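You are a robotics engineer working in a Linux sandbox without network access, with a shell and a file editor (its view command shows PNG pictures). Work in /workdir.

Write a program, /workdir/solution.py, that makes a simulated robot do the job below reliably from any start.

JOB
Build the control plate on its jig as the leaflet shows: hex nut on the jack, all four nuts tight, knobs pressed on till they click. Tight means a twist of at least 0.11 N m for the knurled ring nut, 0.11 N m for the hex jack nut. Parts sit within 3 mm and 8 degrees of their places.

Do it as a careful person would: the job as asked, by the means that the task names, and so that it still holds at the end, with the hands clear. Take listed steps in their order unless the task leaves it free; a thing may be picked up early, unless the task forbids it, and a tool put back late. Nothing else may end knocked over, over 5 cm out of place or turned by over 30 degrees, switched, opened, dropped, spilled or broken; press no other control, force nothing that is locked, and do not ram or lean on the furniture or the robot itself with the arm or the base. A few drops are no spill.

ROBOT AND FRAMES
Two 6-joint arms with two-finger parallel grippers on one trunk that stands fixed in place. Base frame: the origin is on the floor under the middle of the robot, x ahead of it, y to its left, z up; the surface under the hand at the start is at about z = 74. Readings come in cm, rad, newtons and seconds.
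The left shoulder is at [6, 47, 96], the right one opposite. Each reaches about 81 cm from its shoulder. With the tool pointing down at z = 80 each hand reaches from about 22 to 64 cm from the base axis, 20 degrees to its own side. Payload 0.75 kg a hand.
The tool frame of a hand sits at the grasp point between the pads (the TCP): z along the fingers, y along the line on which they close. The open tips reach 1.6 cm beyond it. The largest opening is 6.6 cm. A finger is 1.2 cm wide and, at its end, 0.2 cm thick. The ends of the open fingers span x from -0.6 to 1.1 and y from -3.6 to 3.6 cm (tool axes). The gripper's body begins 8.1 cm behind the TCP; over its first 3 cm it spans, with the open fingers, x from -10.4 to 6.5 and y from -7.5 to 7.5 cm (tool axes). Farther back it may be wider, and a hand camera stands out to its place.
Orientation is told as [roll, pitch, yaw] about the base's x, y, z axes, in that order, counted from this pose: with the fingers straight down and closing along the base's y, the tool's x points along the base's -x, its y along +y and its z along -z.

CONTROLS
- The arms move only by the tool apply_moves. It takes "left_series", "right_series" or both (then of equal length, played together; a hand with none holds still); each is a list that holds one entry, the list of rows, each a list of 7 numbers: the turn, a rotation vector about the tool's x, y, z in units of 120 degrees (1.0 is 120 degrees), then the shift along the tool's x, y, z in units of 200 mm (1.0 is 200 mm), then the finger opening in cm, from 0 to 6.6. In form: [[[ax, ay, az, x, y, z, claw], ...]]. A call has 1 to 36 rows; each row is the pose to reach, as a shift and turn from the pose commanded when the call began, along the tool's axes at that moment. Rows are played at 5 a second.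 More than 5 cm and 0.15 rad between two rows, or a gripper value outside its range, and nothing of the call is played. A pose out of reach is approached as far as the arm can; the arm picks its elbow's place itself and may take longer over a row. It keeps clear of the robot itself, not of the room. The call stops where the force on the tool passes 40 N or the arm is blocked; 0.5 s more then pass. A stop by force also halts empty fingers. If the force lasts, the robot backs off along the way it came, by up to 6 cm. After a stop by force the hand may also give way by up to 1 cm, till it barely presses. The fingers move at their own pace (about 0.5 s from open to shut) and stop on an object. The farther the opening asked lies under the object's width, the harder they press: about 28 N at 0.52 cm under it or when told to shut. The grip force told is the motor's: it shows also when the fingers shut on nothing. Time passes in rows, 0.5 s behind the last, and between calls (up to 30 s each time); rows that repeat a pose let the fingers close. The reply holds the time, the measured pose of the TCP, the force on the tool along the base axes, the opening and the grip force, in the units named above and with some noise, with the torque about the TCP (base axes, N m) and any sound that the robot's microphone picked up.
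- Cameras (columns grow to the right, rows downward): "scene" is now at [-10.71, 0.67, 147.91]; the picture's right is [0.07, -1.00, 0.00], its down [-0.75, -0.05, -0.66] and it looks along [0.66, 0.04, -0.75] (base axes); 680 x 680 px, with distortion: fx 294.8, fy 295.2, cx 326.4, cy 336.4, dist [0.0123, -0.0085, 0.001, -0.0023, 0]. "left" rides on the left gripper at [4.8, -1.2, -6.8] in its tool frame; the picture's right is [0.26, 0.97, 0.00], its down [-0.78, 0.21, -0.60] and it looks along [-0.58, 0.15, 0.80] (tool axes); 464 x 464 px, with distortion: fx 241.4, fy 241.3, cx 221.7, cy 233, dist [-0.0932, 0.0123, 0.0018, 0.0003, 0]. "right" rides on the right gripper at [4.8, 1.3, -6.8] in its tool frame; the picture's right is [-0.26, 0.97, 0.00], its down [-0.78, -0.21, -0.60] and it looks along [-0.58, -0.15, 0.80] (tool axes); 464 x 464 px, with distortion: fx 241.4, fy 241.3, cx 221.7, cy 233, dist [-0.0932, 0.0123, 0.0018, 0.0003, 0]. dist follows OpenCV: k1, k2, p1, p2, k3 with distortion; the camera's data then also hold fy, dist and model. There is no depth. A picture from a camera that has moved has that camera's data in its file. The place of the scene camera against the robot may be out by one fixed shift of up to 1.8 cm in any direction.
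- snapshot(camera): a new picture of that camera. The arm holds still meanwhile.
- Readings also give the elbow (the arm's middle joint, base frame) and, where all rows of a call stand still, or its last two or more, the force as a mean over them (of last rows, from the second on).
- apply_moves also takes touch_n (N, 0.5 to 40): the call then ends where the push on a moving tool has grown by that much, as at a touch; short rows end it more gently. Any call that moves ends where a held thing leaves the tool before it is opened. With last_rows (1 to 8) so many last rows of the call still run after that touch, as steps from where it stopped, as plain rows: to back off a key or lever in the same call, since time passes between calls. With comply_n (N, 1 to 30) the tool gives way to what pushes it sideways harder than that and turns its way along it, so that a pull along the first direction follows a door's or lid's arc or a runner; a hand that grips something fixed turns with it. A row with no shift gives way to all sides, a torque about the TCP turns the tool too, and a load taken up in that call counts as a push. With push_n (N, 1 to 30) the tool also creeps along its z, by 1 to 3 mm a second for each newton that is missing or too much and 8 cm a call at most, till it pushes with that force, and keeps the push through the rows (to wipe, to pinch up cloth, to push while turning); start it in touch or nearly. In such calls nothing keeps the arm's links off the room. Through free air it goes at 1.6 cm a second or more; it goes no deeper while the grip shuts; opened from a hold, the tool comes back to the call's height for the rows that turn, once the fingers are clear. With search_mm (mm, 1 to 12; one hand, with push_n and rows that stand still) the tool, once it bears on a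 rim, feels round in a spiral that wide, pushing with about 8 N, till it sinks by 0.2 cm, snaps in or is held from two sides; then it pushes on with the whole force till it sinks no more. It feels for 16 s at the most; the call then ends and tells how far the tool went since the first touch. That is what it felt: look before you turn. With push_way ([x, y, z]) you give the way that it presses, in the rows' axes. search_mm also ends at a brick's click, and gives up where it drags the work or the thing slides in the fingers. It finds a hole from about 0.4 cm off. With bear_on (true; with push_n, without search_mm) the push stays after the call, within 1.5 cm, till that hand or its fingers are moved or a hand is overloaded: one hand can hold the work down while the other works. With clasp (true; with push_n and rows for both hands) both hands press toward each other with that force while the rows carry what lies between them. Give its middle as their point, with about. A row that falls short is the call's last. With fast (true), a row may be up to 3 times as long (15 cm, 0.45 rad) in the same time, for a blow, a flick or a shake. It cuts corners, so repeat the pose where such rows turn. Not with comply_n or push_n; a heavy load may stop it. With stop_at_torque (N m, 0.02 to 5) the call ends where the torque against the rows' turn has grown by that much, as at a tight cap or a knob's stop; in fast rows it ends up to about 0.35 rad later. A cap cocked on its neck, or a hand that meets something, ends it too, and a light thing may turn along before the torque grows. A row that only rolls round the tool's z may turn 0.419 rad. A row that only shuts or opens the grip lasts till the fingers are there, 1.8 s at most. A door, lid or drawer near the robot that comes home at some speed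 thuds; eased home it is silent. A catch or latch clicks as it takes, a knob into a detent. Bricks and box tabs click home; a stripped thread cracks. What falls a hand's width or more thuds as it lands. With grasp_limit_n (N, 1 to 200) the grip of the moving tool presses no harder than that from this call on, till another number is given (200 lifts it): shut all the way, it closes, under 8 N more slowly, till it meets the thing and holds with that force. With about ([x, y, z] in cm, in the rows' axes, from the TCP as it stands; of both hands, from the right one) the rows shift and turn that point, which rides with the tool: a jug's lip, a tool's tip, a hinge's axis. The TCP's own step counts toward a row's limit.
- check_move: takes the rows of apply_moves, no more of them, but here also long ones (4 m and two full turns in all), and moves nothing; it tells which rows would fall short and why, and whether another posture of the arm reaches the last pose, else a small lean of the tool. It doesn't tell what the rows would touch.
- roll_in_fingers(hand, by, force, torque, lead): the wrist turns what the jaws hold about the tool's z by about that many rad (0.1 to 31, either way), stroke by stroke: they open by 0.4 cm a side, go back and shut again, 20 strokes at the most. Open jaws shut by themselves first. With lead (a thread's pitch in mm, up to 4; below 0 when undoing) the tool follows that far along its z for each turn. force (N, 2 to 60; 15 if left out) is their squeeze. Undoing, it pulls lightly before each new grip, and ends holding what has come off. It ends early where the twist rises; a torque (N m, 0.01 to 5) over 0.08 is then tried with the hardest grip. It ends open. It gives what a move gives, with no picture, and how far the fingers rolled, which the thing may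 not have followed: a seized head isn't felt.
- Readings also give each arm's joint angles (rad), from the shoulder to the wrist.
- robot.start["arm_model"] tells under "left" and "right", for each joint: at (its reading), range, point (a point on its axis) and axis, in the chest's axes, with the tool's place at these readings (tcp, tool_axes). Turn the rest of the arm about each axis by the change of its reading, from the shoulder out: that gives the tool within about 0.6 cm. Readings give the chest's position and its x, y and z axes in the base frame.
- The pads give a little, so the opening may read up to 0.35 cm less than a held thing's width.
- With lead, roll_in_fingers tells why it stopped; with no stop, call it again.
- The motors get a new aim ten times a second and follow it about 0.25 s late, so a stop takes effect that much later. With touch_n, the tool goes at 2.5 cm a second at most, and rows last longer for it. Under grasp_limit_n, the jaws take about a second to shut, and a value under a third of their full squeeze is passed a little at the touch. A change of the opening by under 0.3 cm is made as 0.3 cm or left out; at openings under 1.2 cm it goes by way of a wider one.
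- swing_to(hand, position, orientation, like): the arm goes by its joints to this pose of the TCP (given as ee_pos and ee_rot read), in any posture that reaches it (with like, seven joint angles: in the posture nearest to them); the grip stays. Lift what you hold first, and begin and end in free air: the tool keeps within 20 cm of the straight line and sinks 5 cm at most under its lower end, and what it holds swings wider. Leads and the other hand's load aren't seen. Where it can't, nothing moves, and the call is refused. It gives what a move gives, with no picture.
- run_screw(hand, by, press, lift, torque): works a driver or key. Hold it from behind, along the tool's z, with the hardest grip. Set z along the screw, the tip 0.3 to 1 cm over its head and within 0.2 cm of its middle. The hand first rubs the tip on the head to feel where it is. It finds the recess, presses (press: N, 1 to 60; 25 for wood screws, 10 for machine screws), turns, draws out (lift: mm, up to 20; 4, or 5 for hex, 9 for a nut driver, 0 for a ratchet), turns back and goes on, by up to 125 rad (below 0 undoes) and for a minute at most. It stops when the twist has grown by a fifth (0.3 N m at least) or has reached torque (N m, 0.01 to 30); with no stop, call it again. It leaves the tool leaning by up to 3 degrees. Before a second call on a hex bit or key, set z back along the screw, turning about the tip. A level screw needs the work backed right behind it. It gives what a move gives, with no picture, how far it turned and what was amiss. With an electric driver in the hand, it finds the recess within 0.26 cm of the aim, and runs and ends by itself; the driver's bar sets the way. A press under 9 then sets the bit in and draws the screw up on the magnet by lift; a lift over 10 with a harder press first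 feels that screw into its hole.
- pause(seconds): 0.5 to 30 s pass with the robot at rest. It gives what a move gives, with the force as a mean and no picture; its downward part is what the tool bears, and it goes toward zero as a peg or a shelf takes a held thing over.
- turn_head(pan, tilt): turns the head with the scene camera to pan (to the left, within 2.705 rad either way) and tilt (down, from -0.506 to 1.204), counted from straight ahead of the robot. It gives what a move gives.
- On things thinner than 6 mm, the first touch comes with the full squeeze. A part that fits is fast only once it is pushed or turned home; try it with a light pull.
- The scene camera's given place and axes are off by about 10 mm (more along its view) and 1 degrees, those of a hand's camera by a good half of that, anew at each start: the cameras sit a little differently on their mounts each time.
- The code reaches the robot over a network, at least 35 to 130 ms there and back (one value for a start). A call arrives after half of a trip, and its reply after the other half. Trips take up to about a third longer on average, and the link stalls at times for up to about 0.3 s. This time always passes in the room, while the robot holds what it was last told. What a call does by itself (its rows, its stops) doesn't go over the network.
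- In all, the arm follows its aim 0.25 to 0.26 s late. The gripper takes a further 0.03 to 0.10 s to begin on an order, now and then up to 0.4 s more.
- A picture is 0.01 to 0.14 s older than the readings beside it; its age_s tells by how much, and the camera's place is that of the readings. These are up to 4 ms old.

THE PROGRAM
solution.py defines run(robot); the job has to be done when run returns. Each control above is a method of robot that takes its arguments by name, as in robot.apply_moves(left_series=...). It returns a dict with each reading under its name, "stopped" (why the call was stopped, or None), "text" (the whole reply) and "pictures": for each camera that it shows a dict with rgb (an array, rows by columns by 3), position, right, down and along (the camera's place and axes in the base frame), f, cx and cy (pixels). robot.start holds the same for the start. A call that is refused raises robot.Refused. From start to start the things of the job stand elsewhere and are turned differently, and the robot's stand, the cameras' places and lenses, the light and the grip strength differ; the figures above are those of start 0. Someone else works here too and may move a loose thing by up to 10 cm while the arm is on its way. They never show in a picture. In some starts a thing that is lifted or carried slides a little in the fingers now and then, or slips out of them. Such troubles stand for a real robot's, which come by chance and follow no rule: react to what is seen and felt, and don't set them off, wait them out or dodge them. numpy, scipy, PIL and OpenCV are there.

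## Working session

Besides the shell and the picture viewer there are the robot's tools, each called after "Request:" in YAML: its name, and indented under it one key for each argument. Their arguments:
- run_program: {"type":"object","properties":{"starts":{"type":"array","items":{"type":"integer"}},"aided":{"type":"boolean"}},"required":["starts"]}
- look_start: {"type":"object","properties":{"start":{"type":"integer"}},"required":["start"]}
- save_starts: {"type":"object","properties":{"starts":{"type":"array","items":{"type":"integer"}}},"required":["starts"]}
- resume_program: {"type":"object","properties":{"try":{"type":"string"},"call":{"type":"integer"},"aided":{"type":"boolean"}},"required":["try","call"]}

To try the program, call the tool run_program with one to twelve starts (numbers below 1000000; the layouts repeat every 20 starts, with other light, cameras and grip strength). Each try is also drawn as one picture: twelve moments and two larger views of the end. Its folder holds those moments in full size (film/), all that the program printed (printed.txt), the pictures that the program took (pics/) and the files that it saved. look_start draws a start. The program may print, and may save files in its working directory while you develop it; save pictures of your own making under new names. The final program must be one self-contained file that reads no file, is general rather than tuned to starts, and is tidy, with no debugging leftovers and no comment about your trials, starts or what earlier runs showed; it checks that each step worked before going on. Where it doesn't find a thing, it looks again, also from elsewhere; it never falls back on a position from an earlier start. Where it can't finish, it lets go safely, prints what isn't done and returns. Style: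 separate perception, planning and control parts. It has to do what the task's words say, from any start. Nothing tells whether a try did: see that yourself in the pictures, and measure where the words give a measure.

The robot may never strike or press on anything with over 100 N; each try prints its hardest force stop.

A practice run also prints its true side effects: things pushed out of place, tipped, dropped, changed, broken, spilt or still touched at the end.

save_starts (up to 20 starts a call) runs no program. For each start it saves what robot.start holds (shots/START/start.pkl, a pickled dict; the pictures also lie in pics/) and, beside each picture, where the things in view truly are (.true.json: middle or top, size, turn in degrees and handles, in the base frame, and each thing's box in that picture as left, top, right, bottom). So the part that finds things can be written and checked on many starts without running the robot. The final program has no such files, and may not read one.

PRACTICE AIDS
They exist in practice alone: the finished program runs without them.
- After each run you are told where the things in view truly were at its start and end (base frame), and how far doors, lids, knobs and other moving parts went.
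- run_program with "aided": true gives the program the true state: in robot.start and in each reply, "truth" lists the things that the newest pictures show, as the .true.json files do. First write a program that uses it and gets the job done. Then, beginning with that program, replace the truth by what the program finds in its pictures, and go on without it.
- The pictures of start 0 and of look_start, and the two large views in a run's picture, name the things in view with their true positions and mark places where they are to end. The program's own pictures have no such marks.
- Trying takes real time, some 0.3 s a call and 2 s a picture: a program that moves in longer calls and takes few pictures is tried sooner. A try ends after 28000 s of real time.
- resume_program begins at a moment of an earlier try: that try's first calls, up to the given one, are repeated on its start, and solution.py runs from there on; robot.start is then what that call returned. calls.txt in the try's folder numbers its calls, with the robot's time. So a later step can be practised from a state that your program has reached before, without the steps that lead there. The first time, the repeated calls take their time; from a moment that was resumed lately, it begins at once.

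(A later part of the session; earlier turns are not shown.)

View /workdir/v/m.png

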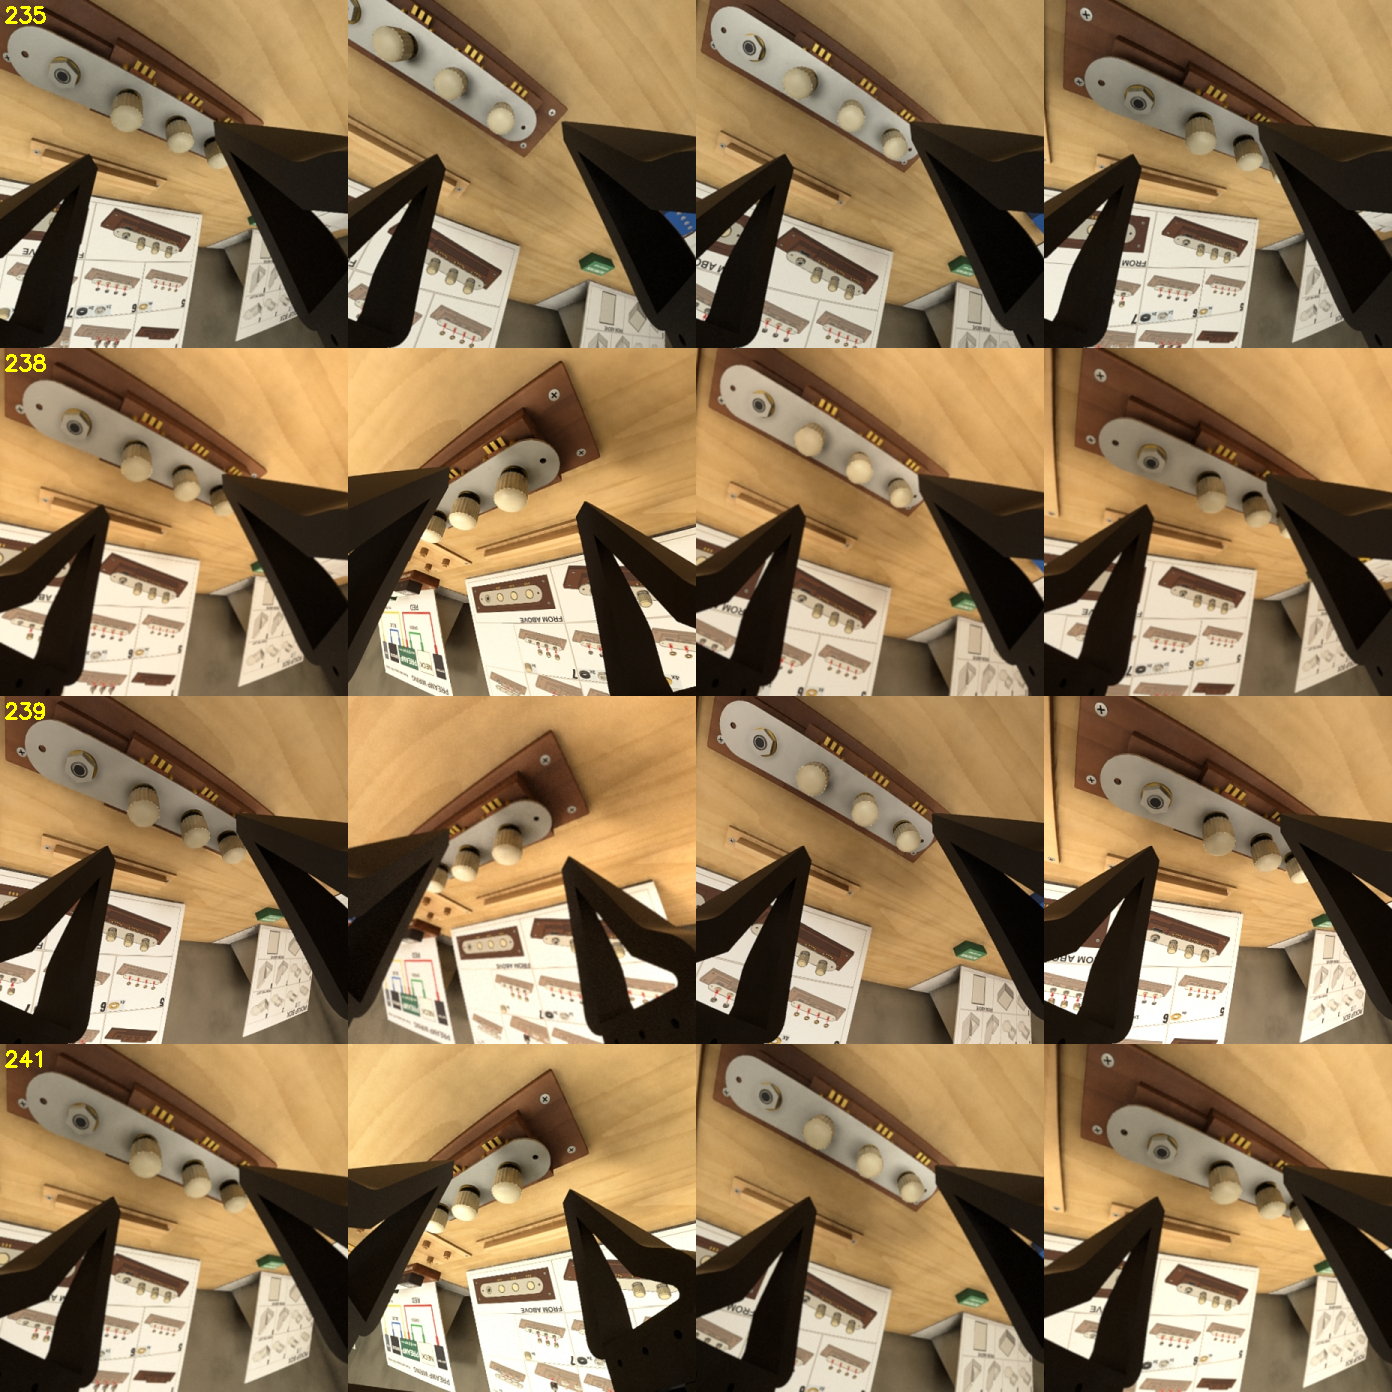

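```bash
cd /workdir; ls; ls src; wc -l src/*.py final.py; grep -n "def tighten" -A75 src/*.py
```

```text
dev
final.py
old
pics
runs
shots
solution.py
src
start0
v
0_dev.py
1_geometry.py
2_models.py
3_view.py
4_find.py
5_arm.py
6_see.py
7_plan.py
8_job.py
    20 src/0_dev.py
   186 src/1_geometry.py
   202 src/2_models.py
   167 src/3_view.py
   373 src/4_find.py
   409 src/5_arm.py
   158 src/6_see.py
   324 src/7_plan.py
   728 src/8_job.py
  2520 final.py
  5087 total
src/8_job.py:322:    def tighten(self, nut):
src/8_job.py-323-        """Tighten a seated nut; tells whether the twist has passed TIGHT_TORQUE in two grips."""
src/8_job.py-324-        passes = misses = 0
src/8_job.py-325-        while misses < 2 + passes:
src/8_job.py-326-            self.take_nut(nut, brief=True)
src/8_job.py-327-            if "torque" in self.turn_nut(nut, 0.7, 0, stop_at_torque=TIGHT_TORQUE):
src/8_job.py-328-                self.arm.bear_down()
src/8_job.py-329-                self.turn_nut(nut, 0.12 if nut.kind is HEX_NUT else 0.25, 0)    # a stop lets the hand swing back
src/8_job.py-330-                passes += 1
src/8_job.py-331-            else:
src/8_job.py-332-                misses += 1
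src/8_job.py-333-            self.arm.ease_off(nut.kind.grip_width + SPREAD_TO_TURN)
src/8_job.py-334-            if passes == 2:
src/8_job.py-335-                return True
src/8_job.py-336-            self.look_at_nut(nut)
src/8_job.py-337-        return False
src/8_job.py-338-
src/8_job.py-339-    def screw_down(self, nut):
src/8_job.py-340-        """Run a nut down stroke by stroke until it is seated, and tighten it."""
src/8_job.py-341-        self.choose(self.nearest_arm(nut.middle))
src/8_job.py-342-        limit, seen_at, stops = nut.turned + 60, nut.turned, 0
src/8_job.py-343-        while nut.turned < limit and stops < 7:
src/8_job.py-344-            stopped = self.turn_nut(nut, *self.take_nut(nut), fast=True, stop_at_torque=SEATING_TORQUE)
src/8_job.py-345-            self.arm.ease_off(nut.kind.grip_width + SPREAD_TO_TURN)
src/8_job.py-346-            stops += bool(stopped)
src/8_job.py-347-            if stopped or nut.turned > seen_at + 9:
src/8_job.py-348-                self.look_at_nut(nut)
src/8_job.py-349-                seen_at = nut.turned
src/8_job.py-350-            if stopped and nut.T[2, 3] < NUT_SEAT + 0.22 and self.tighten(nut):
src/8_job.py-351-                self.rise(2.6)
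src/8_job.py-352-                return
src/8_job.py-353-        raise Trouble(f"the {nut.kind.name} does not get tight")
src/8_job.py-354-
src/8_job.py-355-
src/8_job.py-356-# ============================================================ the job
src/8_job.py-357-
src/8_job.py-358-BENCH_SPOTS = [(-9, 22), (9, 24), (12, 8), (-9, 6), (-9, -10), (10, -8)]
src/8_job.py-359-BOARD_SPOTS, JIG_SPOTS = [(0, -18), (8, -18)], [(0, -4.2), (0, 4.2)]
src/8_job.py-360-MOST_TROUBLES, MOST_TASKS = 10, 120
src/8_job.py-361-MISHAPS = (Trouble, ValueError)             # the latter from a fit that comes to nothing
src/8_job.py-362-
src/8_job.py-363-
src/8_job.py-364-class Job:
src/8_job.py-365-    """Builds the control plate, always doing the first thing that is wanting."""
src/8_job.py-366-
src/8_job.py-367-    def __init__(self, robot):
src/8_job.py-368-        self.robot, self.bench = robot, Bench()
src/8_job.py-369-        self.hands = Hands(robot, self.bench)
src/8_job.py-370-        self.steps = [step for stage in STAGES for step in stage]
src/8_job.py-371-        self.askew = collections.Counter()      # how often a part on the jig has been seen to sit badly
src/8_job.py-372-        self.troubles = collections.Counter()   # how often a step has gone wrong
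src/8_job.py-373-        self.fastened = set()                   # tight nuts, and knobs that have clicked
src/8_job.py-374-        self.hidden = set()                     # what the last close look has failed to show
src/8_job.py-375-
src/8_job.py-376-    def set_up(self):
src/8_job.py-377-        hands = self.hands
src/8_job.py-378-        for arm in hands.arms:
src/8_job.py-379-            arm.swing(arm.cal.joints(hands.waiting_place(arm)))
src/8_job.py-380-        station = find_station(View(self.robot.start["pictures"]["scene"]))
src/8_job.py-381-        for pan in (0, 0.35, -0.35):
src/8_job.py-382-            if station is None:
src/8_job.py-383-                self.robot.turn_head(pan=pan, tilt=0.9)
src/8_job.py-384-                station = find_station(View(self.robot.snapshot(camera="scene")["pictures"]["scene"]))
src/8_job.py-385-        if station is None:
src/8_job.py-386-            raise Trouble("the jig is not to be seen")
src/8_job.py-387-        base = inverse(station)
src/8_job.py-388-        for arm in hands.arms:
src/8_job.py-389-            arm.cal.base = base
src/8_job.py-390-            hands.calibrate(arm)
src/8_job.py-391-            base = arm.cal.base
src/8_job.py-392-            if not self.bench.all(PLATE):
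src/8_job.py-393-                self.survey(PLATE_STAND, (PLATE,), 14, arm=arm)
src/8_job.py-394-            for x, y in BENCH_SPOTS:
src/8_job.py-395-                if (y > 0) == (arm.side == "left"):
src/8_job.py-396-                    self.survey((x, y), TALL_PARTS, 19, arm=arm)
src/8_job.py-397-        for spot in BOARD_SPOTS:
```

```bash
cd /workdir; sed -n 1,355p src/8_job.py
```

```text
# ============================================================ control: handling the parts

SEATING_TORQUE, TIGHT_TORQUE = 0.07, 0.13
OVER_THE_WASHER = NUT_SEAT + 0.07           # fingers that shut lower than this catch on its edge
LEAD = 0.012                                # how far a nut goes down for each rad
# Distance, and roll, lean and tilt in degrees.
CALIBRATION_LOOKS = ((12, -70, 12, 0), (10, -140, 0, 12), (9, 0, 25, -12),
                     (10, 140, 15, 0), (8, 70, 0, 12), (7, 0, 0, 0))


class Hands:
    """Both arms at the bench; one works while the other waits aside."""

    def __init__(self, robot, bench):
        self.robot, self.bench = robot, bench
        self.arms = [Arm(robot, side) for side in ("left", "right")]
        self.arm = None                     # the one at work
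        self.held, self.grip = None, None   # the kind of part in it, and its pose in the tool frame

    def nearest_arm(self, point):
        return min(self.arms, key=lambda arm: norm((point - arm.shoulder)[:2]))

    def obstacles(self, part=None, *beside):
        """All that is known, but for a part that is to be handled."""
        if part and part.kind is PLATE and part.T[2, 3] > 1:
            beside += (FOOT_OF_STAND,)
        return Obstacles([*FIXTURES, (PLATFORM, self.arms[0].cal.base), *self.bench.bodies(part),
                          *[(shape, np.eye(4)) for shape in beside]])

    @property
    def load(self):
        return Part(self.held, self.arm.tool @ self.grip)

    @staticmethod
    def waiting_place(arm):
        side = np.sign(arm.linkage.shoulder[1])
        return arm.cal.base @ upright((27, 36 * side, BENCH_HEIGHT + 22), -0.5 * side) @ hold(0, 0, 0)

    def park(self):
        if self.arm:
            self.go(self.arm, self.waiting_place(self.arm), FULL_OPEN)
            self.arm.swing(self.arm.order)
            self.arm = None

    def choose(self, arm):
        if arm is not self.arm:
            self.park()
            self.arm = arm

    def go(self, arm, goal, claw=None):
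        """Take a hand to a pose, over everything that lies between."""
        self.choose(arm)
        points = hand_points(arm.opening, arm.opening if claw is None else claw)
        if self.held:
            points = np.vstack([points, carry(self.grip, self.held.shape.points[::3] - UP * self.held.slide)])
        way = plan_way(arm, self.obstacles(), shifted(goal, -arm.beyond_reach(goal)), points)
        if not arm.in_step:
            arm.move(way[0])
            arm.swing(arm.order)
        if self.held:
            arm.move(*way)
        else:
            arm.move(*way, claw=claw, pace=4, fast=True)

    def rise(self, height):
        T = shifted(self.arm.tool, UP * height)
        self.arm.move(shifted(T, -self.arm.beyond_reach(T) * 0.5), pace=0.8)

    def look(self, *beside):
        """A picture from the hand at work, with its calibration brought up to date."""
        view = self.arm.snapshot()
        if not self.held:
            sight_fingers(self.arm, view)
        hiding = self.bench.bodies() + [part.body for part in beside] + ([self.load.body] if self.held else [])
        sight_station(self.arm, view, hiding)
        return view

    def look_at(self, arm, point, distance, *attitude):
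        self.go(arm, plan_look(arm, self.obstacles(), point, distance, *attitude), FULL_OPEN)
        return self.look()

    def calibrate(self, arm):
        """Learn from the fingers and the station where an arm and its camera truly are."""
        for roll in (0, 1.2, -1.2):
            arm.cal = Calibration(arm.linkage, arm.cal.base, arm.told_mount)
            self.go(arm, plan_look(arm, self.obstacles(), np.zeros(3), 18, roll), 1.5)
            for opening in (1.5, 3.5, FULL_OPEN):
                arm.grip(opening)
                view = arm.snapshot()
                sight_fingers(arm, view)
            view.T = inverse(arm.cal.base) @ view.T
            station = find_station(view)
            if station is None:
                continue
            arm.cal.base = inverse(station)
            arm.locate(view)
            sight_station(arm, view)
            middle = np.array([0, 2.5 * np.sign(arm.shoulder[1]), 1])
            views = [self.look_at(arm, middle, distance, *deg(attitude)) for distance, *attitude in CALIBRATION_LOOKS]
            if all(view.placed for view in views[-3:]):
                return
        raise Trouble("the jig is not to be seen")

    def pick(self, plan):
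        arm, part, kind = plan.arm, plan.part, plan.part.kind
        top = carry(part.T, kind.shape.corners)[:, 2].max()
        goal = part.T @ plan.grasp
        self.go(arm, shifted(goal, UP * (top + 1.2 - carry(goal, TIP)[2])), kind.grip_width + SPREAD_TO_TAKE)
        view, others = self.look(), FIXTURES + self.bench.bodies(part)
        tilt = 0.002 if tilt_of(part.T) < 0.03 else 0.05
        seen = refit(view, part, loose(0.25, 0.01 + tilt, tilt, 0.1), others, shift=12)
        note('seen', kind.name, seen.score, untwist(seen.T @ inverse(part.T), part.middle))
        SHOW(view, [seen], 'seen')
        if seen.score < kind.outline:
            raise Trouble(f"the {kind.name} is no longer where it was")
        part.T = seen.T
        goal = part.T @ plan.grasp
        arm.move(shifted(goal, UP * 0.7), pace=0.8)
        miss = arm.glide(shifted(goal, UP * 0.15 * plan.touch), sideways=0.14)
        if plan.touch:
            miss[2] = max(0, arm.sink(shifted(goal, -UP * 0.3), firmness=0.3, pace=0.18) - 0.3)
        if abs(miss[2]) > (0.55 if kind is KNOB else 0.3):
            raise Trouble(f"the fingers did not get down round the {kind.name}")
        arm.grip(0)
        note('grip', miss, arm.opening, arm.reply[arm.side + '_grasp_force'], arm.tip)
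        if not -0.32 < arm.opening - kind.grip_width < 0.15:
            raise Trouble(f"the fingers missed the {kind.name}")
        self.bench.loose.remove(part)
        self.held, self.grip = kind, inverse(arm.tool) @ part.T
        self.grip[1, 3] -= carry(self.grip, UP * kind.grip_height)[1] * (kind is not PLATE)
        if self.look_at_load() < kind.outline - 0.1:
            arm.grip(kind.grip_width + SPREAD_TO_TAKE)
            self.held, part.fallen = None, kind is not PLATE
            self.bench.loose.append(part)
            raise Trouble(f"the {kind.name} has tipped in the fingers")
        self.rise(2.5)
        self.feel_load()

    def holds(self):
        return self.held is not None and self.arm.opening > 0.4 * self.held.grip_width

    def feel_load(self):
        if not self.holds():
            raise Trouble(f"the {self.held.name} has left the fingers")

    def look_at_load(self):
        self.feel_load()
        self.grip, score = sight_held(self.look(), self.held, self.grip, FIXTURES + self.bench.bodies())
        return score

    def anchor_load(self, z):
        """Slide the held part along the line of sight to the height at which it was felt to touch."""
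        T = self.load.T
        sight = T[:3, 3] - (self.arm.tool @ self.arm.cal.mount)[:3, 3]
        if abs(z - T[2, 3]) < 0.3:
            self.grip = inverse(self.arm.tool) @ shifted(T, sight * (z - T[2, 3]) / sight[2])

    def lower(self, goal, gate):
        """Come down to a tool pose with the held part; tells whether the part has passed the gate."""
        arm, point = self.arm, self.grip[:3, 3]
        floor = carry(goal, point)[2]
        passed = np.inf if gate is None else max(gate - 0.2, floor + 0.15)
        start = shifted(goal, UP * (max(0.1, (gate or 0) - floor) + 0.2))
        if self.load.T[2, 3] > carry(start, point)[2] + 0.7:
            arm.move(shifted(start, UP * 0.45), pace=0.35)
        arm.glide(start, point, 0.06, 0.1)
        left = arm.sink(goal, point)
        for radius in (0.2, 0.3):
            if floor + left > passed or left > 0.15 and gate and self.held in (POT, JACK):
                arm.wiggle(radius, 0.05, {JACK: 0.04, POT: 0.02, PLATE: 0.015}.get(self.held, 0))
                note('wiggled', self.load.T[:3, 3] - carry(goal, point))
                left = arm.sink(goal, point)
        return floor + left <= passed

    def put(self, target, gate=None, extra=0.3):
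        """Lower the held part, past a rim at the height gate, and let it go; gives the part as it was left."""
        arm, kind, obstacles = self.arm, self.held, self.obstacles()
        above = UP * (max(0.1, (gate or 0) - target[2, 3]) + max(0.8, kind.slide))

        def plan():
            cost, turned, gap = plan_setting(arm, obstacles, kind, self.grip, target, extra)
            if np.isinf(cost):
                raise Trouble(f"the {kind.name} cannot be set down as it is held")
            return shifted(turned @ inverse(self.grip), UP * gap)

        goal = plan()
        self.go(arm, shifted(goal, above))
        if self.look_at_load() < kind.outline and gate:
            raise Trouble(f"the {kind.name} is not to be seen in the fingers")
        for attempt in range(4):
            before, goal = goal, plan()
            if attempt or norm(untwist(goal @ inverse(before), arm.tip) * [1, 1, 1, 8, 8, 8]) > 0.4:
                arm.move(shifted(arm.tool, UP * 1.0), shifted(goal, above + UP * 0.3), shifted(goal, above), pace=0.6)
                if not attempt:
                    self.look_at_load()
                    goal = plan()
            if self.lower(goal, gate):
                part = self.load
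                self.let_go()
                return part
            self.look_at_load()
            self.anchor_load(gate)
        raise Trouble(f"the {kind.name} does not go into its place")

    def set_aside(self):
        """Put the held part down on the free spot that suits its grip best."""
        obstacles = self.obstacles()
        self.rise(2.5)
        self.look_at_load()
        places = [place for place in waysides(self.arms, obstacles, self.held) if place[2, 3] != PEG_TOP]
        return self.put(plan_aside(self.arm, obstacles, self.held, self.grip, places), extra=1.5)

    def let_go(self):
        self.arm.relax()
        if self.arm.opening > 0.08:
            self.arm.grip(self.arm.opening + 1.2)
        self.held = None
        self.rise(2.6)

    def poise_over(self, part, point, opening, least_lean=0.0):
        """Bring the finger tips just over a point of a part; gives the tool pose that touches it."""
        arm = self.nearest_arm(point)
        goal = plan_touch(arm, self.obstacles(part), point, opening, least_lean)
        self.go(arm, shifted(goal, UP * (SHAFT_TOP + 2 - point[2])), opening)
        self.look()
        arm.move(shifted(goal, UP * 0.7), pace=0.8)
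        arm.glide(shifted(goal, UP * 0.2))
        return goal

    def drag(self, part):
        """Draw a part that cannot be taken into the open, with shut fingers; tells where they have left it."""
        point, shift = plan_drag(self.arms, self.obstacles(part), part)
        self.poise_over(part, point, 0, deg(18) * (part.kind is PLATE))
        self.arm.wipe(shift)
        note('dragged', shift, self.arm.tip, self.arm.force)
        self.bench.loose.remove(part)
        self.rise(3.5)
        return part.middle + shift

    def tamp(self, part):
        """Press lightly on a part that sits too high, with a finger on either side of its post."""
        shoulder = {POT: 1.28, JACK: 2.2}.get(part.kind, part.kind.height)
        goal = self.poise_over(part, carry(part.T, UP * shoulder), 1.3)
        self.arm.sink(shifted(goal, -UP * 0.8), firmness=0.6)
        self.arm.wiggle(0.05, 0.05, turns=2)
        self.arm.relax()
        self.rise(2.6)
        self.arm.grip(3.2)

    def press_home(self, knob):
        """Press a knob down with shut fingers until it clicks."""
        self.poise_over(knob, carry(knob.T, UP * KNOB.height), 0)
        arm = self.arm
        clicks, start = arm.clicks, arm.tip
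        for _ in range(24):
            stopped = arm.play([arm.order + arm.bearing(0.3) + arm.steps((start - arm.tip) * [0.5, 0.5, 0])] * 2)
            note('press', arm.tip, arm.force, stopped, arm.clicks > clicks)
            if stopped or arm.clicks > clicks or start[2] - arm.tip[2] > 1:
                break
        arm.relax()
        self.rise(1.5)
        arm.grip(3.2)
        if arm.clicks == clicks:
            raise Trouble("the knob does not click")

    def take_nut(self, nut, brief=False):
        """Grip a nut at the start of a stroke; tells how far it can be turned, and how far the wrist sways."""
        arm, width = self.arm, nut.kind.grip_width
        height = max(nut.T[2, 3], NUT_SEAT + 0.19)
        start, arc, sway, afresh = plan_stroke(arm, nut, height, brief)
        if afresh or norm(arm.tip - nut.middle) > 1.2:
            self.go(arm, shifted(start, UP * 2.5), width + SPREAD_TO_TURN)
            self.look()
            arm.move(shifted(start, UP * 0.6), pace=0.8)
        else:
            back = wrap(yaw_of(start @ inverse(arm.tool)) - 2.5) + 2.5
            arm.check(arm.follow(arm.circling(nut.middle, back, 0.36, sway), free=False, fast=True))
        for _ in range(8):
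            arm.glide(start, sideways=0.13 if nut.turned else 0.08, over=0.1,
                      under=finger_ends(start, width).min() - OVER_THE_WASHER)
            ends, off = finger_ends(arm.tool, width), norm((arm.tip - carry(start, TIP))[:2])
            note('poised', ends, off)
            if ends.min() > OVER_THE_WASHER and ends.max() < height + 0.15 and off < 0.3:
                arm.bear_down()
                rise = finger_ends(arm.tool, width).mean() - ends.mean()
                note('regrip', rise, arm.opening, arm.tip)
                if rise > 0.3:
                    raise Trouble(f"the fingers have jumped on the {nut.kind.name}")
                off_the_washer = arm.opening < width - 0.02 or ends.min() + rise > NUT_SEAT + 0.15
                if -0.32 < arm.opening - width < 0.2 and off_the_washer:
                    return arc, sway
                arm.ease_off(width + SPREAD_TO_TURN)
                self.rise(1.0)
            elif ends.min() <= OVER_THE_WASHER or ends.max() > height + 0.3:
                self.rise(1.0)
            else:
                arm.nudge(-UP * 0.05)
        raise Trouble(f"the fingers missed the {nut.kind.name}")

    def turn_nut(self, nut, arc, sway, **options):
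        """Turn the gripped nut clockwise; tells why the arm stopped short, if it did."""
        arm, roll = self.arm, self.arm.q[5]
        route = arm.circling(nut.middle, -arc, 0.36 if options.get("fast") else 0.13, sway)
        stopped = arm.follow(route, free=False, **options)
        gone = arm.q[5] - roll
        note('stroke', list(options.values()), sway, arc, gone, bool(stopped), arm.moment, arm.tip, arm.force, arm.opening, (arm.q - arm.order)[5])
        z = max(nut.T[2, 3] - LEAD * gone * (nut.turned > 3), NUT_SEAT)
        nut.T, nut.turned = upright([*nut.T[:2, 3], z], yaw_of(arm.tool @ pose(R=FINGERS_DOWN))), nut.turned + gone
        return stopped or ""

    def look_at_nut(self, nut):
        view = self.look()
        seen = refit(view, nut, loose(0.04, 0.12, 0.02, 0.05), FIXTURES + self.bench.bodies(nut), swing=0.54)
        note('nut', nut.turned, seen.score, seen.T[:3, 3], np.degrees(tilt_of(seen.T)), yaw_of(inverse(nut.T) @ seen.T))
        SHOW(view, [seen], 'nut')
        if seen.score < 0.35:
            raise Trouble(f"the {nut.kind.name} is not to be seen on its post")
        nut.T = upright(seen.T[:3, 3], yaw_of(seen.T))

    def tighten(self, nut):
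        """Tighten a seated nut; tells whether the twist has passed TIGHT_TORQUE in two grips."""
        passes = misses = 0
        while misses < 2 + passes:
            self.take_nut(nut, brief=True)
            if "torque" in self.turn_nut(nut, 0.7, 0, stop_at_torque=TIGHT_TORQUE):
                self.arm.bear_down()
                self.turn_nut(nut, 0.12 if nut.kind is HEX_NUT else 0.25, 0)    # a stop lets the hand swing back
                passes += 1
            else:
                misses += 1
            self.arm.ease_off(nut.kind.grip_width + SPREAD_TO_TURN)
            if passes == 2:
                return True
            self.look_at_nut(nut)
        return False

    def screw_down(self, nut):
        """Run a nut down stroke by stroke until it is seated, and tighten it."""
        self.choose(self.nearest_arm(nut.middle))
        limit, seen_at, stops = nut.turned + 60, nut.turned, 0
        while nut.turned < limit and stops < 7:
            stopped = self.turn_nut(nut, *self.take_nut(nut), fast=True, stop_at_torque=SEATING_TORQUE)
            self.arm.ease_off(nut.kind.grip_width + SPREAD_TO_TURN)
            stops += bool(stopped)
            if stopped or nut.turned > seen_at + 9:
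                self.look_at_nut(nut)
                seen_at = nut.turned
            if stopped and nut.T[2, 3] < NUT_SEAT + 0.22 and self.tighten(nut):
                self.rise(2.6)
                return
        raise Trouble(f"the {nut.kind.name} does not get tight")
```

```bash
cd /workdir; sed -n 355,728p src/8_job.py
```

```text
# ============================================================ the job

BENCH_SPOTS = [(-9, 22), (9, 24), (12, 8), (-9, 6), (-9, -10), (10, -8)]
BOARD_SPOTS, JIG_SPOTS = [(0, -18), (8, -18)], [(0, -4.2), (0, 4.2)]
MOST_TROUBLES, MOST_TASKS = 10, 120
MISHAPS = (Trouble, ValueError)             # the latter from a fit that comes to nothing


class Job:
    """Builds the control plate, always doing the first thing that is wanting."""

    def __init__(self, robot):
        self.robot, self.bench = robot, Bench()
        self.hands = Hands(robot, self.bench)
        self.steps = [step for stage in STAGES for step in stage]
        self.askew = collections.Counter()      # how often a part on the jig has been seen to sit badly
        self.troubles = collections.Counter()   # how often a step has gone wrong
        self.fastened = set()                   # tight nuts, and knobs that have clicked
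        self.hidden = set()                     # what the last close look has failed to show

    def set_up(self):
        hands = self.hands
        for arm in hands.arms:
            arm.swing(arm.cal.joints(hands.waiting_place(arm)))
        station = find_station(View(self.robot.start["pictures"]["scene"]))
        for pan in (0, 0.35, -0.35):
            if station is None:
                self.robot.turn_head(pan=pan, tilt=0.9)
                station = find_station(View(self.robot.snapshot(camera="scene")["pictures"]["scene"]))
        if station is None:
            raise Trouble("the jig is not to be seen")
        base = inverse(station)
        for arm in hands.arms:
            arm.cal.base = base
            hands.calibrate(arm)
            base = arm.cal.base
            if not self.bench.all(PLATE):
                self.survey(PLATE_STAND, (PLATE,), 14, arm=arm)
            for x, y in BENCH_SPOTS:
                if (y > 0) == (arm.side == "left"):
                    self.survey((x, y), TALL_PARTS, 19, arm=arm)
        for spot in BOARD_SPOTS:
            self.survey(spot, RINGS, 8, arm=arm)
        self.steps = plan_order(hands.arms)

    # ---- looking for parts

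    def survey(self, spot, kinds, distance, roll=0.0, arm=None):
        point, distance = np.array([*spot[:2], 0.0]), max(distance, 13 * (PLATE in kinds))
        view = self.hands.look_at(arm or self.hands.nearest_arm(point), point, distance, roll)
        self.bench.take_in(view, kinds, point, 1.1 * distance + 1)
        return view

    def scrutinise(self, kind, point):
        """Look at a point from three sides for a small part, whichever way up it lies."""
        views = [self.hands.look_at(self.hands.nearest_arm(point), point, 6, roll) for roll in (0, 2.1, -2.1)]
        return self.bench.take_in_fallen(views, kind, point)

    def retrieve(self, kind, spot):
        """Look for a part that was lost near a spot."""
        known, views = len(self.bench.all(kind)), []
        for distance, roll in ((9, 0.0), (13, 1.6), (13, -1.6)):
            views.append(self.survey(spot, (kind,), distance, roll))
            if len(self.bench.all(kind)) > known:
                return
        if kind is not PLATE:
            for point in odd_places(views, kind, np.array([*spot[:2], 0.0]), 13, FIXTURES + self.bench.bodies()):
                if self.scrutinise(kind, point):
                    return

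    def search(self, kind):
        """Look over the bench, quickly and then thoroughly, until a loose part of a kind is known."""
        spots = BOARD_SPOTS * (kind in RINGS) + [PLATE_STAND] * (kind is PLATE) + BENCH_SPOTS
        kinds = next(kinds for kinds in (RINGS, TALL_PARTS, (PLATE,)) if kind in kinds)
        for spot in spots:
            if not self.bench.all(kind):
                self.survey(spot, kinds, 8 if kind in RINGS else 19)
        for spot in JIG_SPOTS + spots:
            if not self.bench.all(kind):
                self.retrieve(kind, spot)
        return self.bench.all(kind)

    def note_down(self, part):
        """Remember a part that was set aside, looking for it if it is not seen there."""
        view = self.hands.look(part)
        z = PLATE_STAND[2] if part.kind is PLATE else PEG_TOP * any(norm(part.T[:3, 3] - peg) < 0.8 for peg in PEGS)
        expected = Part(part.kind, upright([*part.T[:2, 3], z], yaw_of(part.T)))
        seen = refit(view, expected, loose(0.2, 0.01, 0.002, 0.08), FIXTURES + self.bench.bodies(), shift=8)
        note('put', part.kind.name, seen.score, seen.T[:3, 3])
        SHOW(view, [seen], 'put')
        if seen.score > part.kind.outline:
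            self.bench.loose.append(seen)
        else:
            self.retrieve(part.kind, part.middle)

    # ---- checking the work

    def sight(self, colours, step, closely, yaw=0.0):
        part = self.bench.built.get(step)
        expected = part or Part(step.kind, step.pose(step.rest, yaw))
        under_a_nut = step.kind is WASHER and self.uppermost(step) is not step
        return sight_step(colours, step, expected, FIXTURES + self.bench.bodies(part), closely and not under_a_nut)

    def record(self, step, verdict, seen):
        """Take in what was seen of a step's part."""
        built = self.bench.built
        if verdict == MISSING:
            built.pop(step, None)
            self.fastened.discard(step)
        elif verdict != HIDDEN:
            part = built.setdefault(step, seen)
            exact = verdict == ASKEW or step.kind in NUTS + (KNOB,)
            part.T = seen.T if exact else step.pose(step.rest)
            self.bench.loose = [other for other in self.bench.loose
                                if other.kind is not step.kind or norm(other.middle - part.middle) > 1]
        self.askew[step] = self.askew[step] + 1 if verdict == ASKEW else 0

    def inspect(self, step):
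        """Look closely, from up to three sides, whether a step's part sits in its place."""
        point, sightings = step.pose(step.rest)[:3, 3], {}
        arm, was_built = self.hands.nearest_arm(point), step in self.bench.built
        for roll, tilt in ((0, 0), (0.9, 0.2), (-0.9, -0.2)):
            view = self.hands.look_at(arm, point, 5, roll, deg(18), tilt)
            verdict, seen = self.sight(Colours(view, []), step, True)
            again, sightings[verdict] = verdict in sightings, seen
            if verdict == SEATED or again and verdict != HIDDEN:
                break
        verdict = next(verdict for verdict in (SEATED, ASKEW, MISSING, HIDDEN) if verdict in sightings)
        seen = sightings[verdict]
        if self.is_locked(step) and seen.score < step.kind.outline + 0.07:
            verdict = HIDDEN
        unclear = verdict == ASKEW and seen.score < step.kind.outline + 0.07 and step.kind is not PLATE
        if unclear and self.uppermost(step) is step and not (was_built and self.bench.built[step].turned):
            self.record(step, MISSING, None)
            seen = self.scrutinise(step.kind, carry(seen.T, step.kind.core))
            if seen and not sits_nearly(step, seen):
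                return
            verdict = MISSING if seen is None else SEATED if sits_right(step, seen) else ASKEW
        note('INSPECTED', step.kind.name, step.y, verdict)
        self.record(step, verdict, seen)
        if verdict == HIDDEN:
            self.hidden.add(step)
        if verdict == MISSING and was_built:
            self.retrieve(step.kind, point)

    def review(self, view, latest=None):
        """Check all that a view shows of the work, and inspect what is in doubt."""
        colours, doubts = Colours(view, []), []
        for step, part in self.bench.built.items():
            if step is latest or step in self.fastened or self.is_locked(step):
                continue
            under = latest is not None and latest.covers(step)
            bare = self.uppermost(step) is step or under and step.kind is POT and latest.kind in (PLATE, WASHER)
            closely = bare and step.kind in (POT, JACK) and norm(part.middle - view.eye) < 15
            verdict, _ = self.sight(colours, step, closely)
            if verdict in (ASKEW, MISSING) or verdict == HIDDEN and under and step.kind is WASHER:
                doubts.append(step)
        for step in doubts:
            note('DOUBT', step.kind.name, step.y)
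            self.inspect(step)

    def look_over(self):
        """Review the whole work from near by."""
        for spot in JIG_SPOTS:
            point = np.array([*spot, PLATE_SEAT])
            self.review(self.hands.look_at(self.hands.arm or self.hands.nearest_arm(point), point, 4, 0, deg(18)))

    def uppermost(self, step):
        """The step whose part has to come off first to lay a step's place bare, or else that step."""
        covers = [other for other in self.bench.built if other.covers(step)]
        return self.uppermost(max(covers, key=lambda other: other.rest)) if covers else step

    def is_locked(self, step):
        """Whether a step's part lies under a nut that has been turned or a knob that has clicked."""
        return any(other.covers(step) and (other in self.fastened or part.turned > 0 or self.is_locked(other))
                   for other, part in self.bench.built.items())

    # ---- the tasks

    def plan(self, step):
        """The best carry of any part that suits a step, seen from near by."""
        hands, kind, checked, goal = self.hands, step.kind, [], step.pose(step.release)
        for roll in (0, 0, 1.2, -1.2) * 2:
            parts = checked or self.search(kind)
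            if not parts:
                break
            plan = min((plan_carry(hands.arms, hands.obstacles(part), part, goal) for part in parts),
                       key=lambda plan: plan.cost)
            part, possible = plan.part, np.isfinite(plan.cost)
            note('plan', kind.name, plan.cost, plan.arm.side, part.T[:3, 3], np.degrees(np.arccos(-(part.T @ plan.grasp)[2, 2])), plan.touch, plan.direct, plan.target[:3, 3])
            if checked and part.fallen:
                return min(plan, plan_righting(hands.arms, hands.obstacles(part), part), key=lambda plan: plan.cost)
            if checked:
                return plan
            if not part.fallen:
                kinds = (PLATE,) if kind is PLATE else RINGS + TALL_PARTS
                self.survey(part.middle, kinds, 7, roll, plan.arm if possible else None)
            if kind is not PLATE and (part.fallen or self.troubles[step] > 1 or not self.bench.near(kind, part.middle)):
                self.scrutinise(kind, carry(part.T, kind.core))
            checked = self.bench.near(kind, part.middle)
        self.troubles[step] += 3
        self.inspect(step)
        raise Trouble(f"no {kind.name} is to be found")

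    def fetch(self, step):
        """Bring a part to its place on the jig, or to where it can better be taken."""
        if step.kind is PLATE:
            self.look_over()
            if self.next_task()[1] is not step:
                return
        hands, plan = self.hands, self.plan(step)
        if sits_right(step, plan.part):
            self.record(step, SEATED, plan.part)
        elif np.isinf(plan.cost) or self.troubles[step] == 5 and step.kind not in TALL_PARTS:
            self.troubles[step] += 1
            self.retrieve(step.kind, hands.drag(plan.part))
        else:
            hands.pick(plan)
            if plan.direct:
                self.mount(step, plan.target)
            elif plan.target is None:
                self.troubles[step] += 1
                self.note_down(hands.set_aside())
            else:
                self.note_down(hands.put(plan.target, PIN_TOP if plan.target[2, 3] > 1 else None))

    def mount(self, step, target):
        """Put the held part in its place, and look how it and the rest sit."""
        arm, clicks = self.hands.arm, self.hands.arm.clicks
        left = self.hands.put(target, step.gate)
        view = self.hands.look(left)
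        verdict, seen = self.sight(Colours(view, []), step, True, yaw_of(left.T))
        if verdict == SEATED:
            self.record(step, verdict, seen)
        else:
            self.bench.built[step] = Part(step.kind, step.pose(step.rest, yaw_of(left.T)))
            self.inspect(step)
        if step.kind is KNOB and step in self.bench.built and arm.clicks > clicks:
            self.fastened.add(step)
        self.review(view, step if step in self.bench.built else None)

    def tamp(self, step):
        self.troubles[step] += 4 * self.is_locked(step)
        self.hands.tamp(self.bench.built[step])
        self.inspect(step)

    def take_off(self, step):
        """Take a part off the jig again."""
        hands, part = self.hands, self.bench.built.pop(step)
        self.troubles[step] += 1
        self.bench.loose.append(part)
        obstacles = hands.obstacles(part, *[TOP_OF_JIG] * (part.kind is PLATE))
        plan = plan_carry(hands.arms, obstacles, part, waysides(hands.arms, obstacles, part.kind)[0])
        if np.isinf(plan.cost):
            raise Trouble(f"the {step.kind.name} cannot be taken off")
        hands.pick(plan)
        self.askew[step] = 0
        self.note_down(hands.set_aside())

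    def fasten(self, step):
        part = self.bench.built[step]
        if step.kind is KNOB:
            self.hands.press_home(part)
        else:
            self.hands.screw_down(part)
        self.fastened.add(step)
        self.review(self.hands.look())

    def next_task(self):
        """The first thing that is wanting and can be done, with its step; None when there is none."""
        built = self.bench.built
        for step in self.steps:
            top = self.uppermost(step)
            if self.is_locked(step) or step in self.fastened:
                if step.kind is PLATE and self.askew[step]:
                    return self.tamp, step
                continue
            if step not in built:
                return (self.fetch, step) if top is step else (self.take_off, top)
            if self.askew[step] and not built[step].turned:
                twisted = step.kind is POT and abs(yaw_of(built[step].T)) > MOST_YAW
                may_settle = top is step and self.askew[step] < 3 and not twisted
                return (self.tamp, step) if may_settle else (self.take_off, top)
            if step.kind in NUTS + (KNOB,):
                return self.fasten, step
        return None

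    def recover(self, step):
        """Get the hand empty and clear, and find again what it has lost."""
        hands = self.hands
        for _ in range(4):
            try:
                if hands.arm is None:
                    return
                spot, lost = hands.arm.tip, None if hands.holds() else hands.held
                if hands.holds():
                    self.note_down(hands.set_aside())
                else:
                    hands.let_go()
                    over_its_place = norm(spot[:2] - (0, step.y)) < (7.5 if step.kind is PLATE else 2.5)
                    if over_its_place or step in self.bench.built:
                        self.inspect(step)
                if lost and step not in self.bench.built:
                    self.retrieve(lost, spot)
                if step.kind in NUTS and step in self.bench.built:
                    self.inspect(PLATE_STEP)
                    self.look_over()
                return
            except MISHAPS as trouble:
                note('TROUBLE in recovery', trouble)
                print(f"While freeing the hand: {trouble}.")
        raise Trouble("the hand does not get free")

    def build(self):
        for _ in range(MOST_TASKS):
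            if self.next_task() is None:
                return
            task, step = self.next_task()
            if self.troubles[step] > MOST_TROUBLES:
                raise Trouble(f"the {step.kind.name} keeps going wrong")
            CHECK(self, task.__name__, step)
            try:
                task(step)
            except MISHAPS as trouble:
                note('TROUBLE', trouble)
                print(f"Going on after a mishap: {trouble}.")
                self.troubles[step] += 1
                self.recover(step)
        raise Trouble("the parts keep coming off")

    def audit(self):
        """See whether the plate and the pots under it still sit right."""
        self.hidden.clear()
        for step in [PLATE_STEP] + POT_STEPS:
            self.inspect(step)

    def withdraw(self):
        """Leave the work with the hands empty and clear."""
        hands = self.hands
        for way_out in (hands.set_aside, hands.let_go, hands.let_go):
            try:
                if hands.held:
                    way_out()
                return hands.park()
            except MISHAPS as trouble:
                print(f"While withdrawing: {trouble}.")

    def shortcomings(self):
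        """What is not done, in words."""
        for step in self.steps:
            name = step.kind.name + f" on post {POST_Y.index(step.y) + 1}" if step.y else step.kind.name
            if step not in self.bench.built:
                yield f"the {name} is not in place"
            elif self.askew[step]:
                yield f"the {name} sits askew"
            elif step.kind in NUTS + (KNOB,) and step not in self.fastened:
                yield f"the {name} is not fast"
            elif step in self.hidden:
                yield f"the {name} could not be seen to sit right"


def run(robot):
    cv2.setNumThreads(1)
    job = Job(robot)
    try:
        job.set_up()
        job.build()
        job.audit()
    except MISHAPS as trouble:
        print(f"Stopped: {trouble}.")
    finally:
        job.withdraw()
    print("\n".join(f"Not done: {text}." for text in job.shortcomings()) or "The control plate is built.")
```

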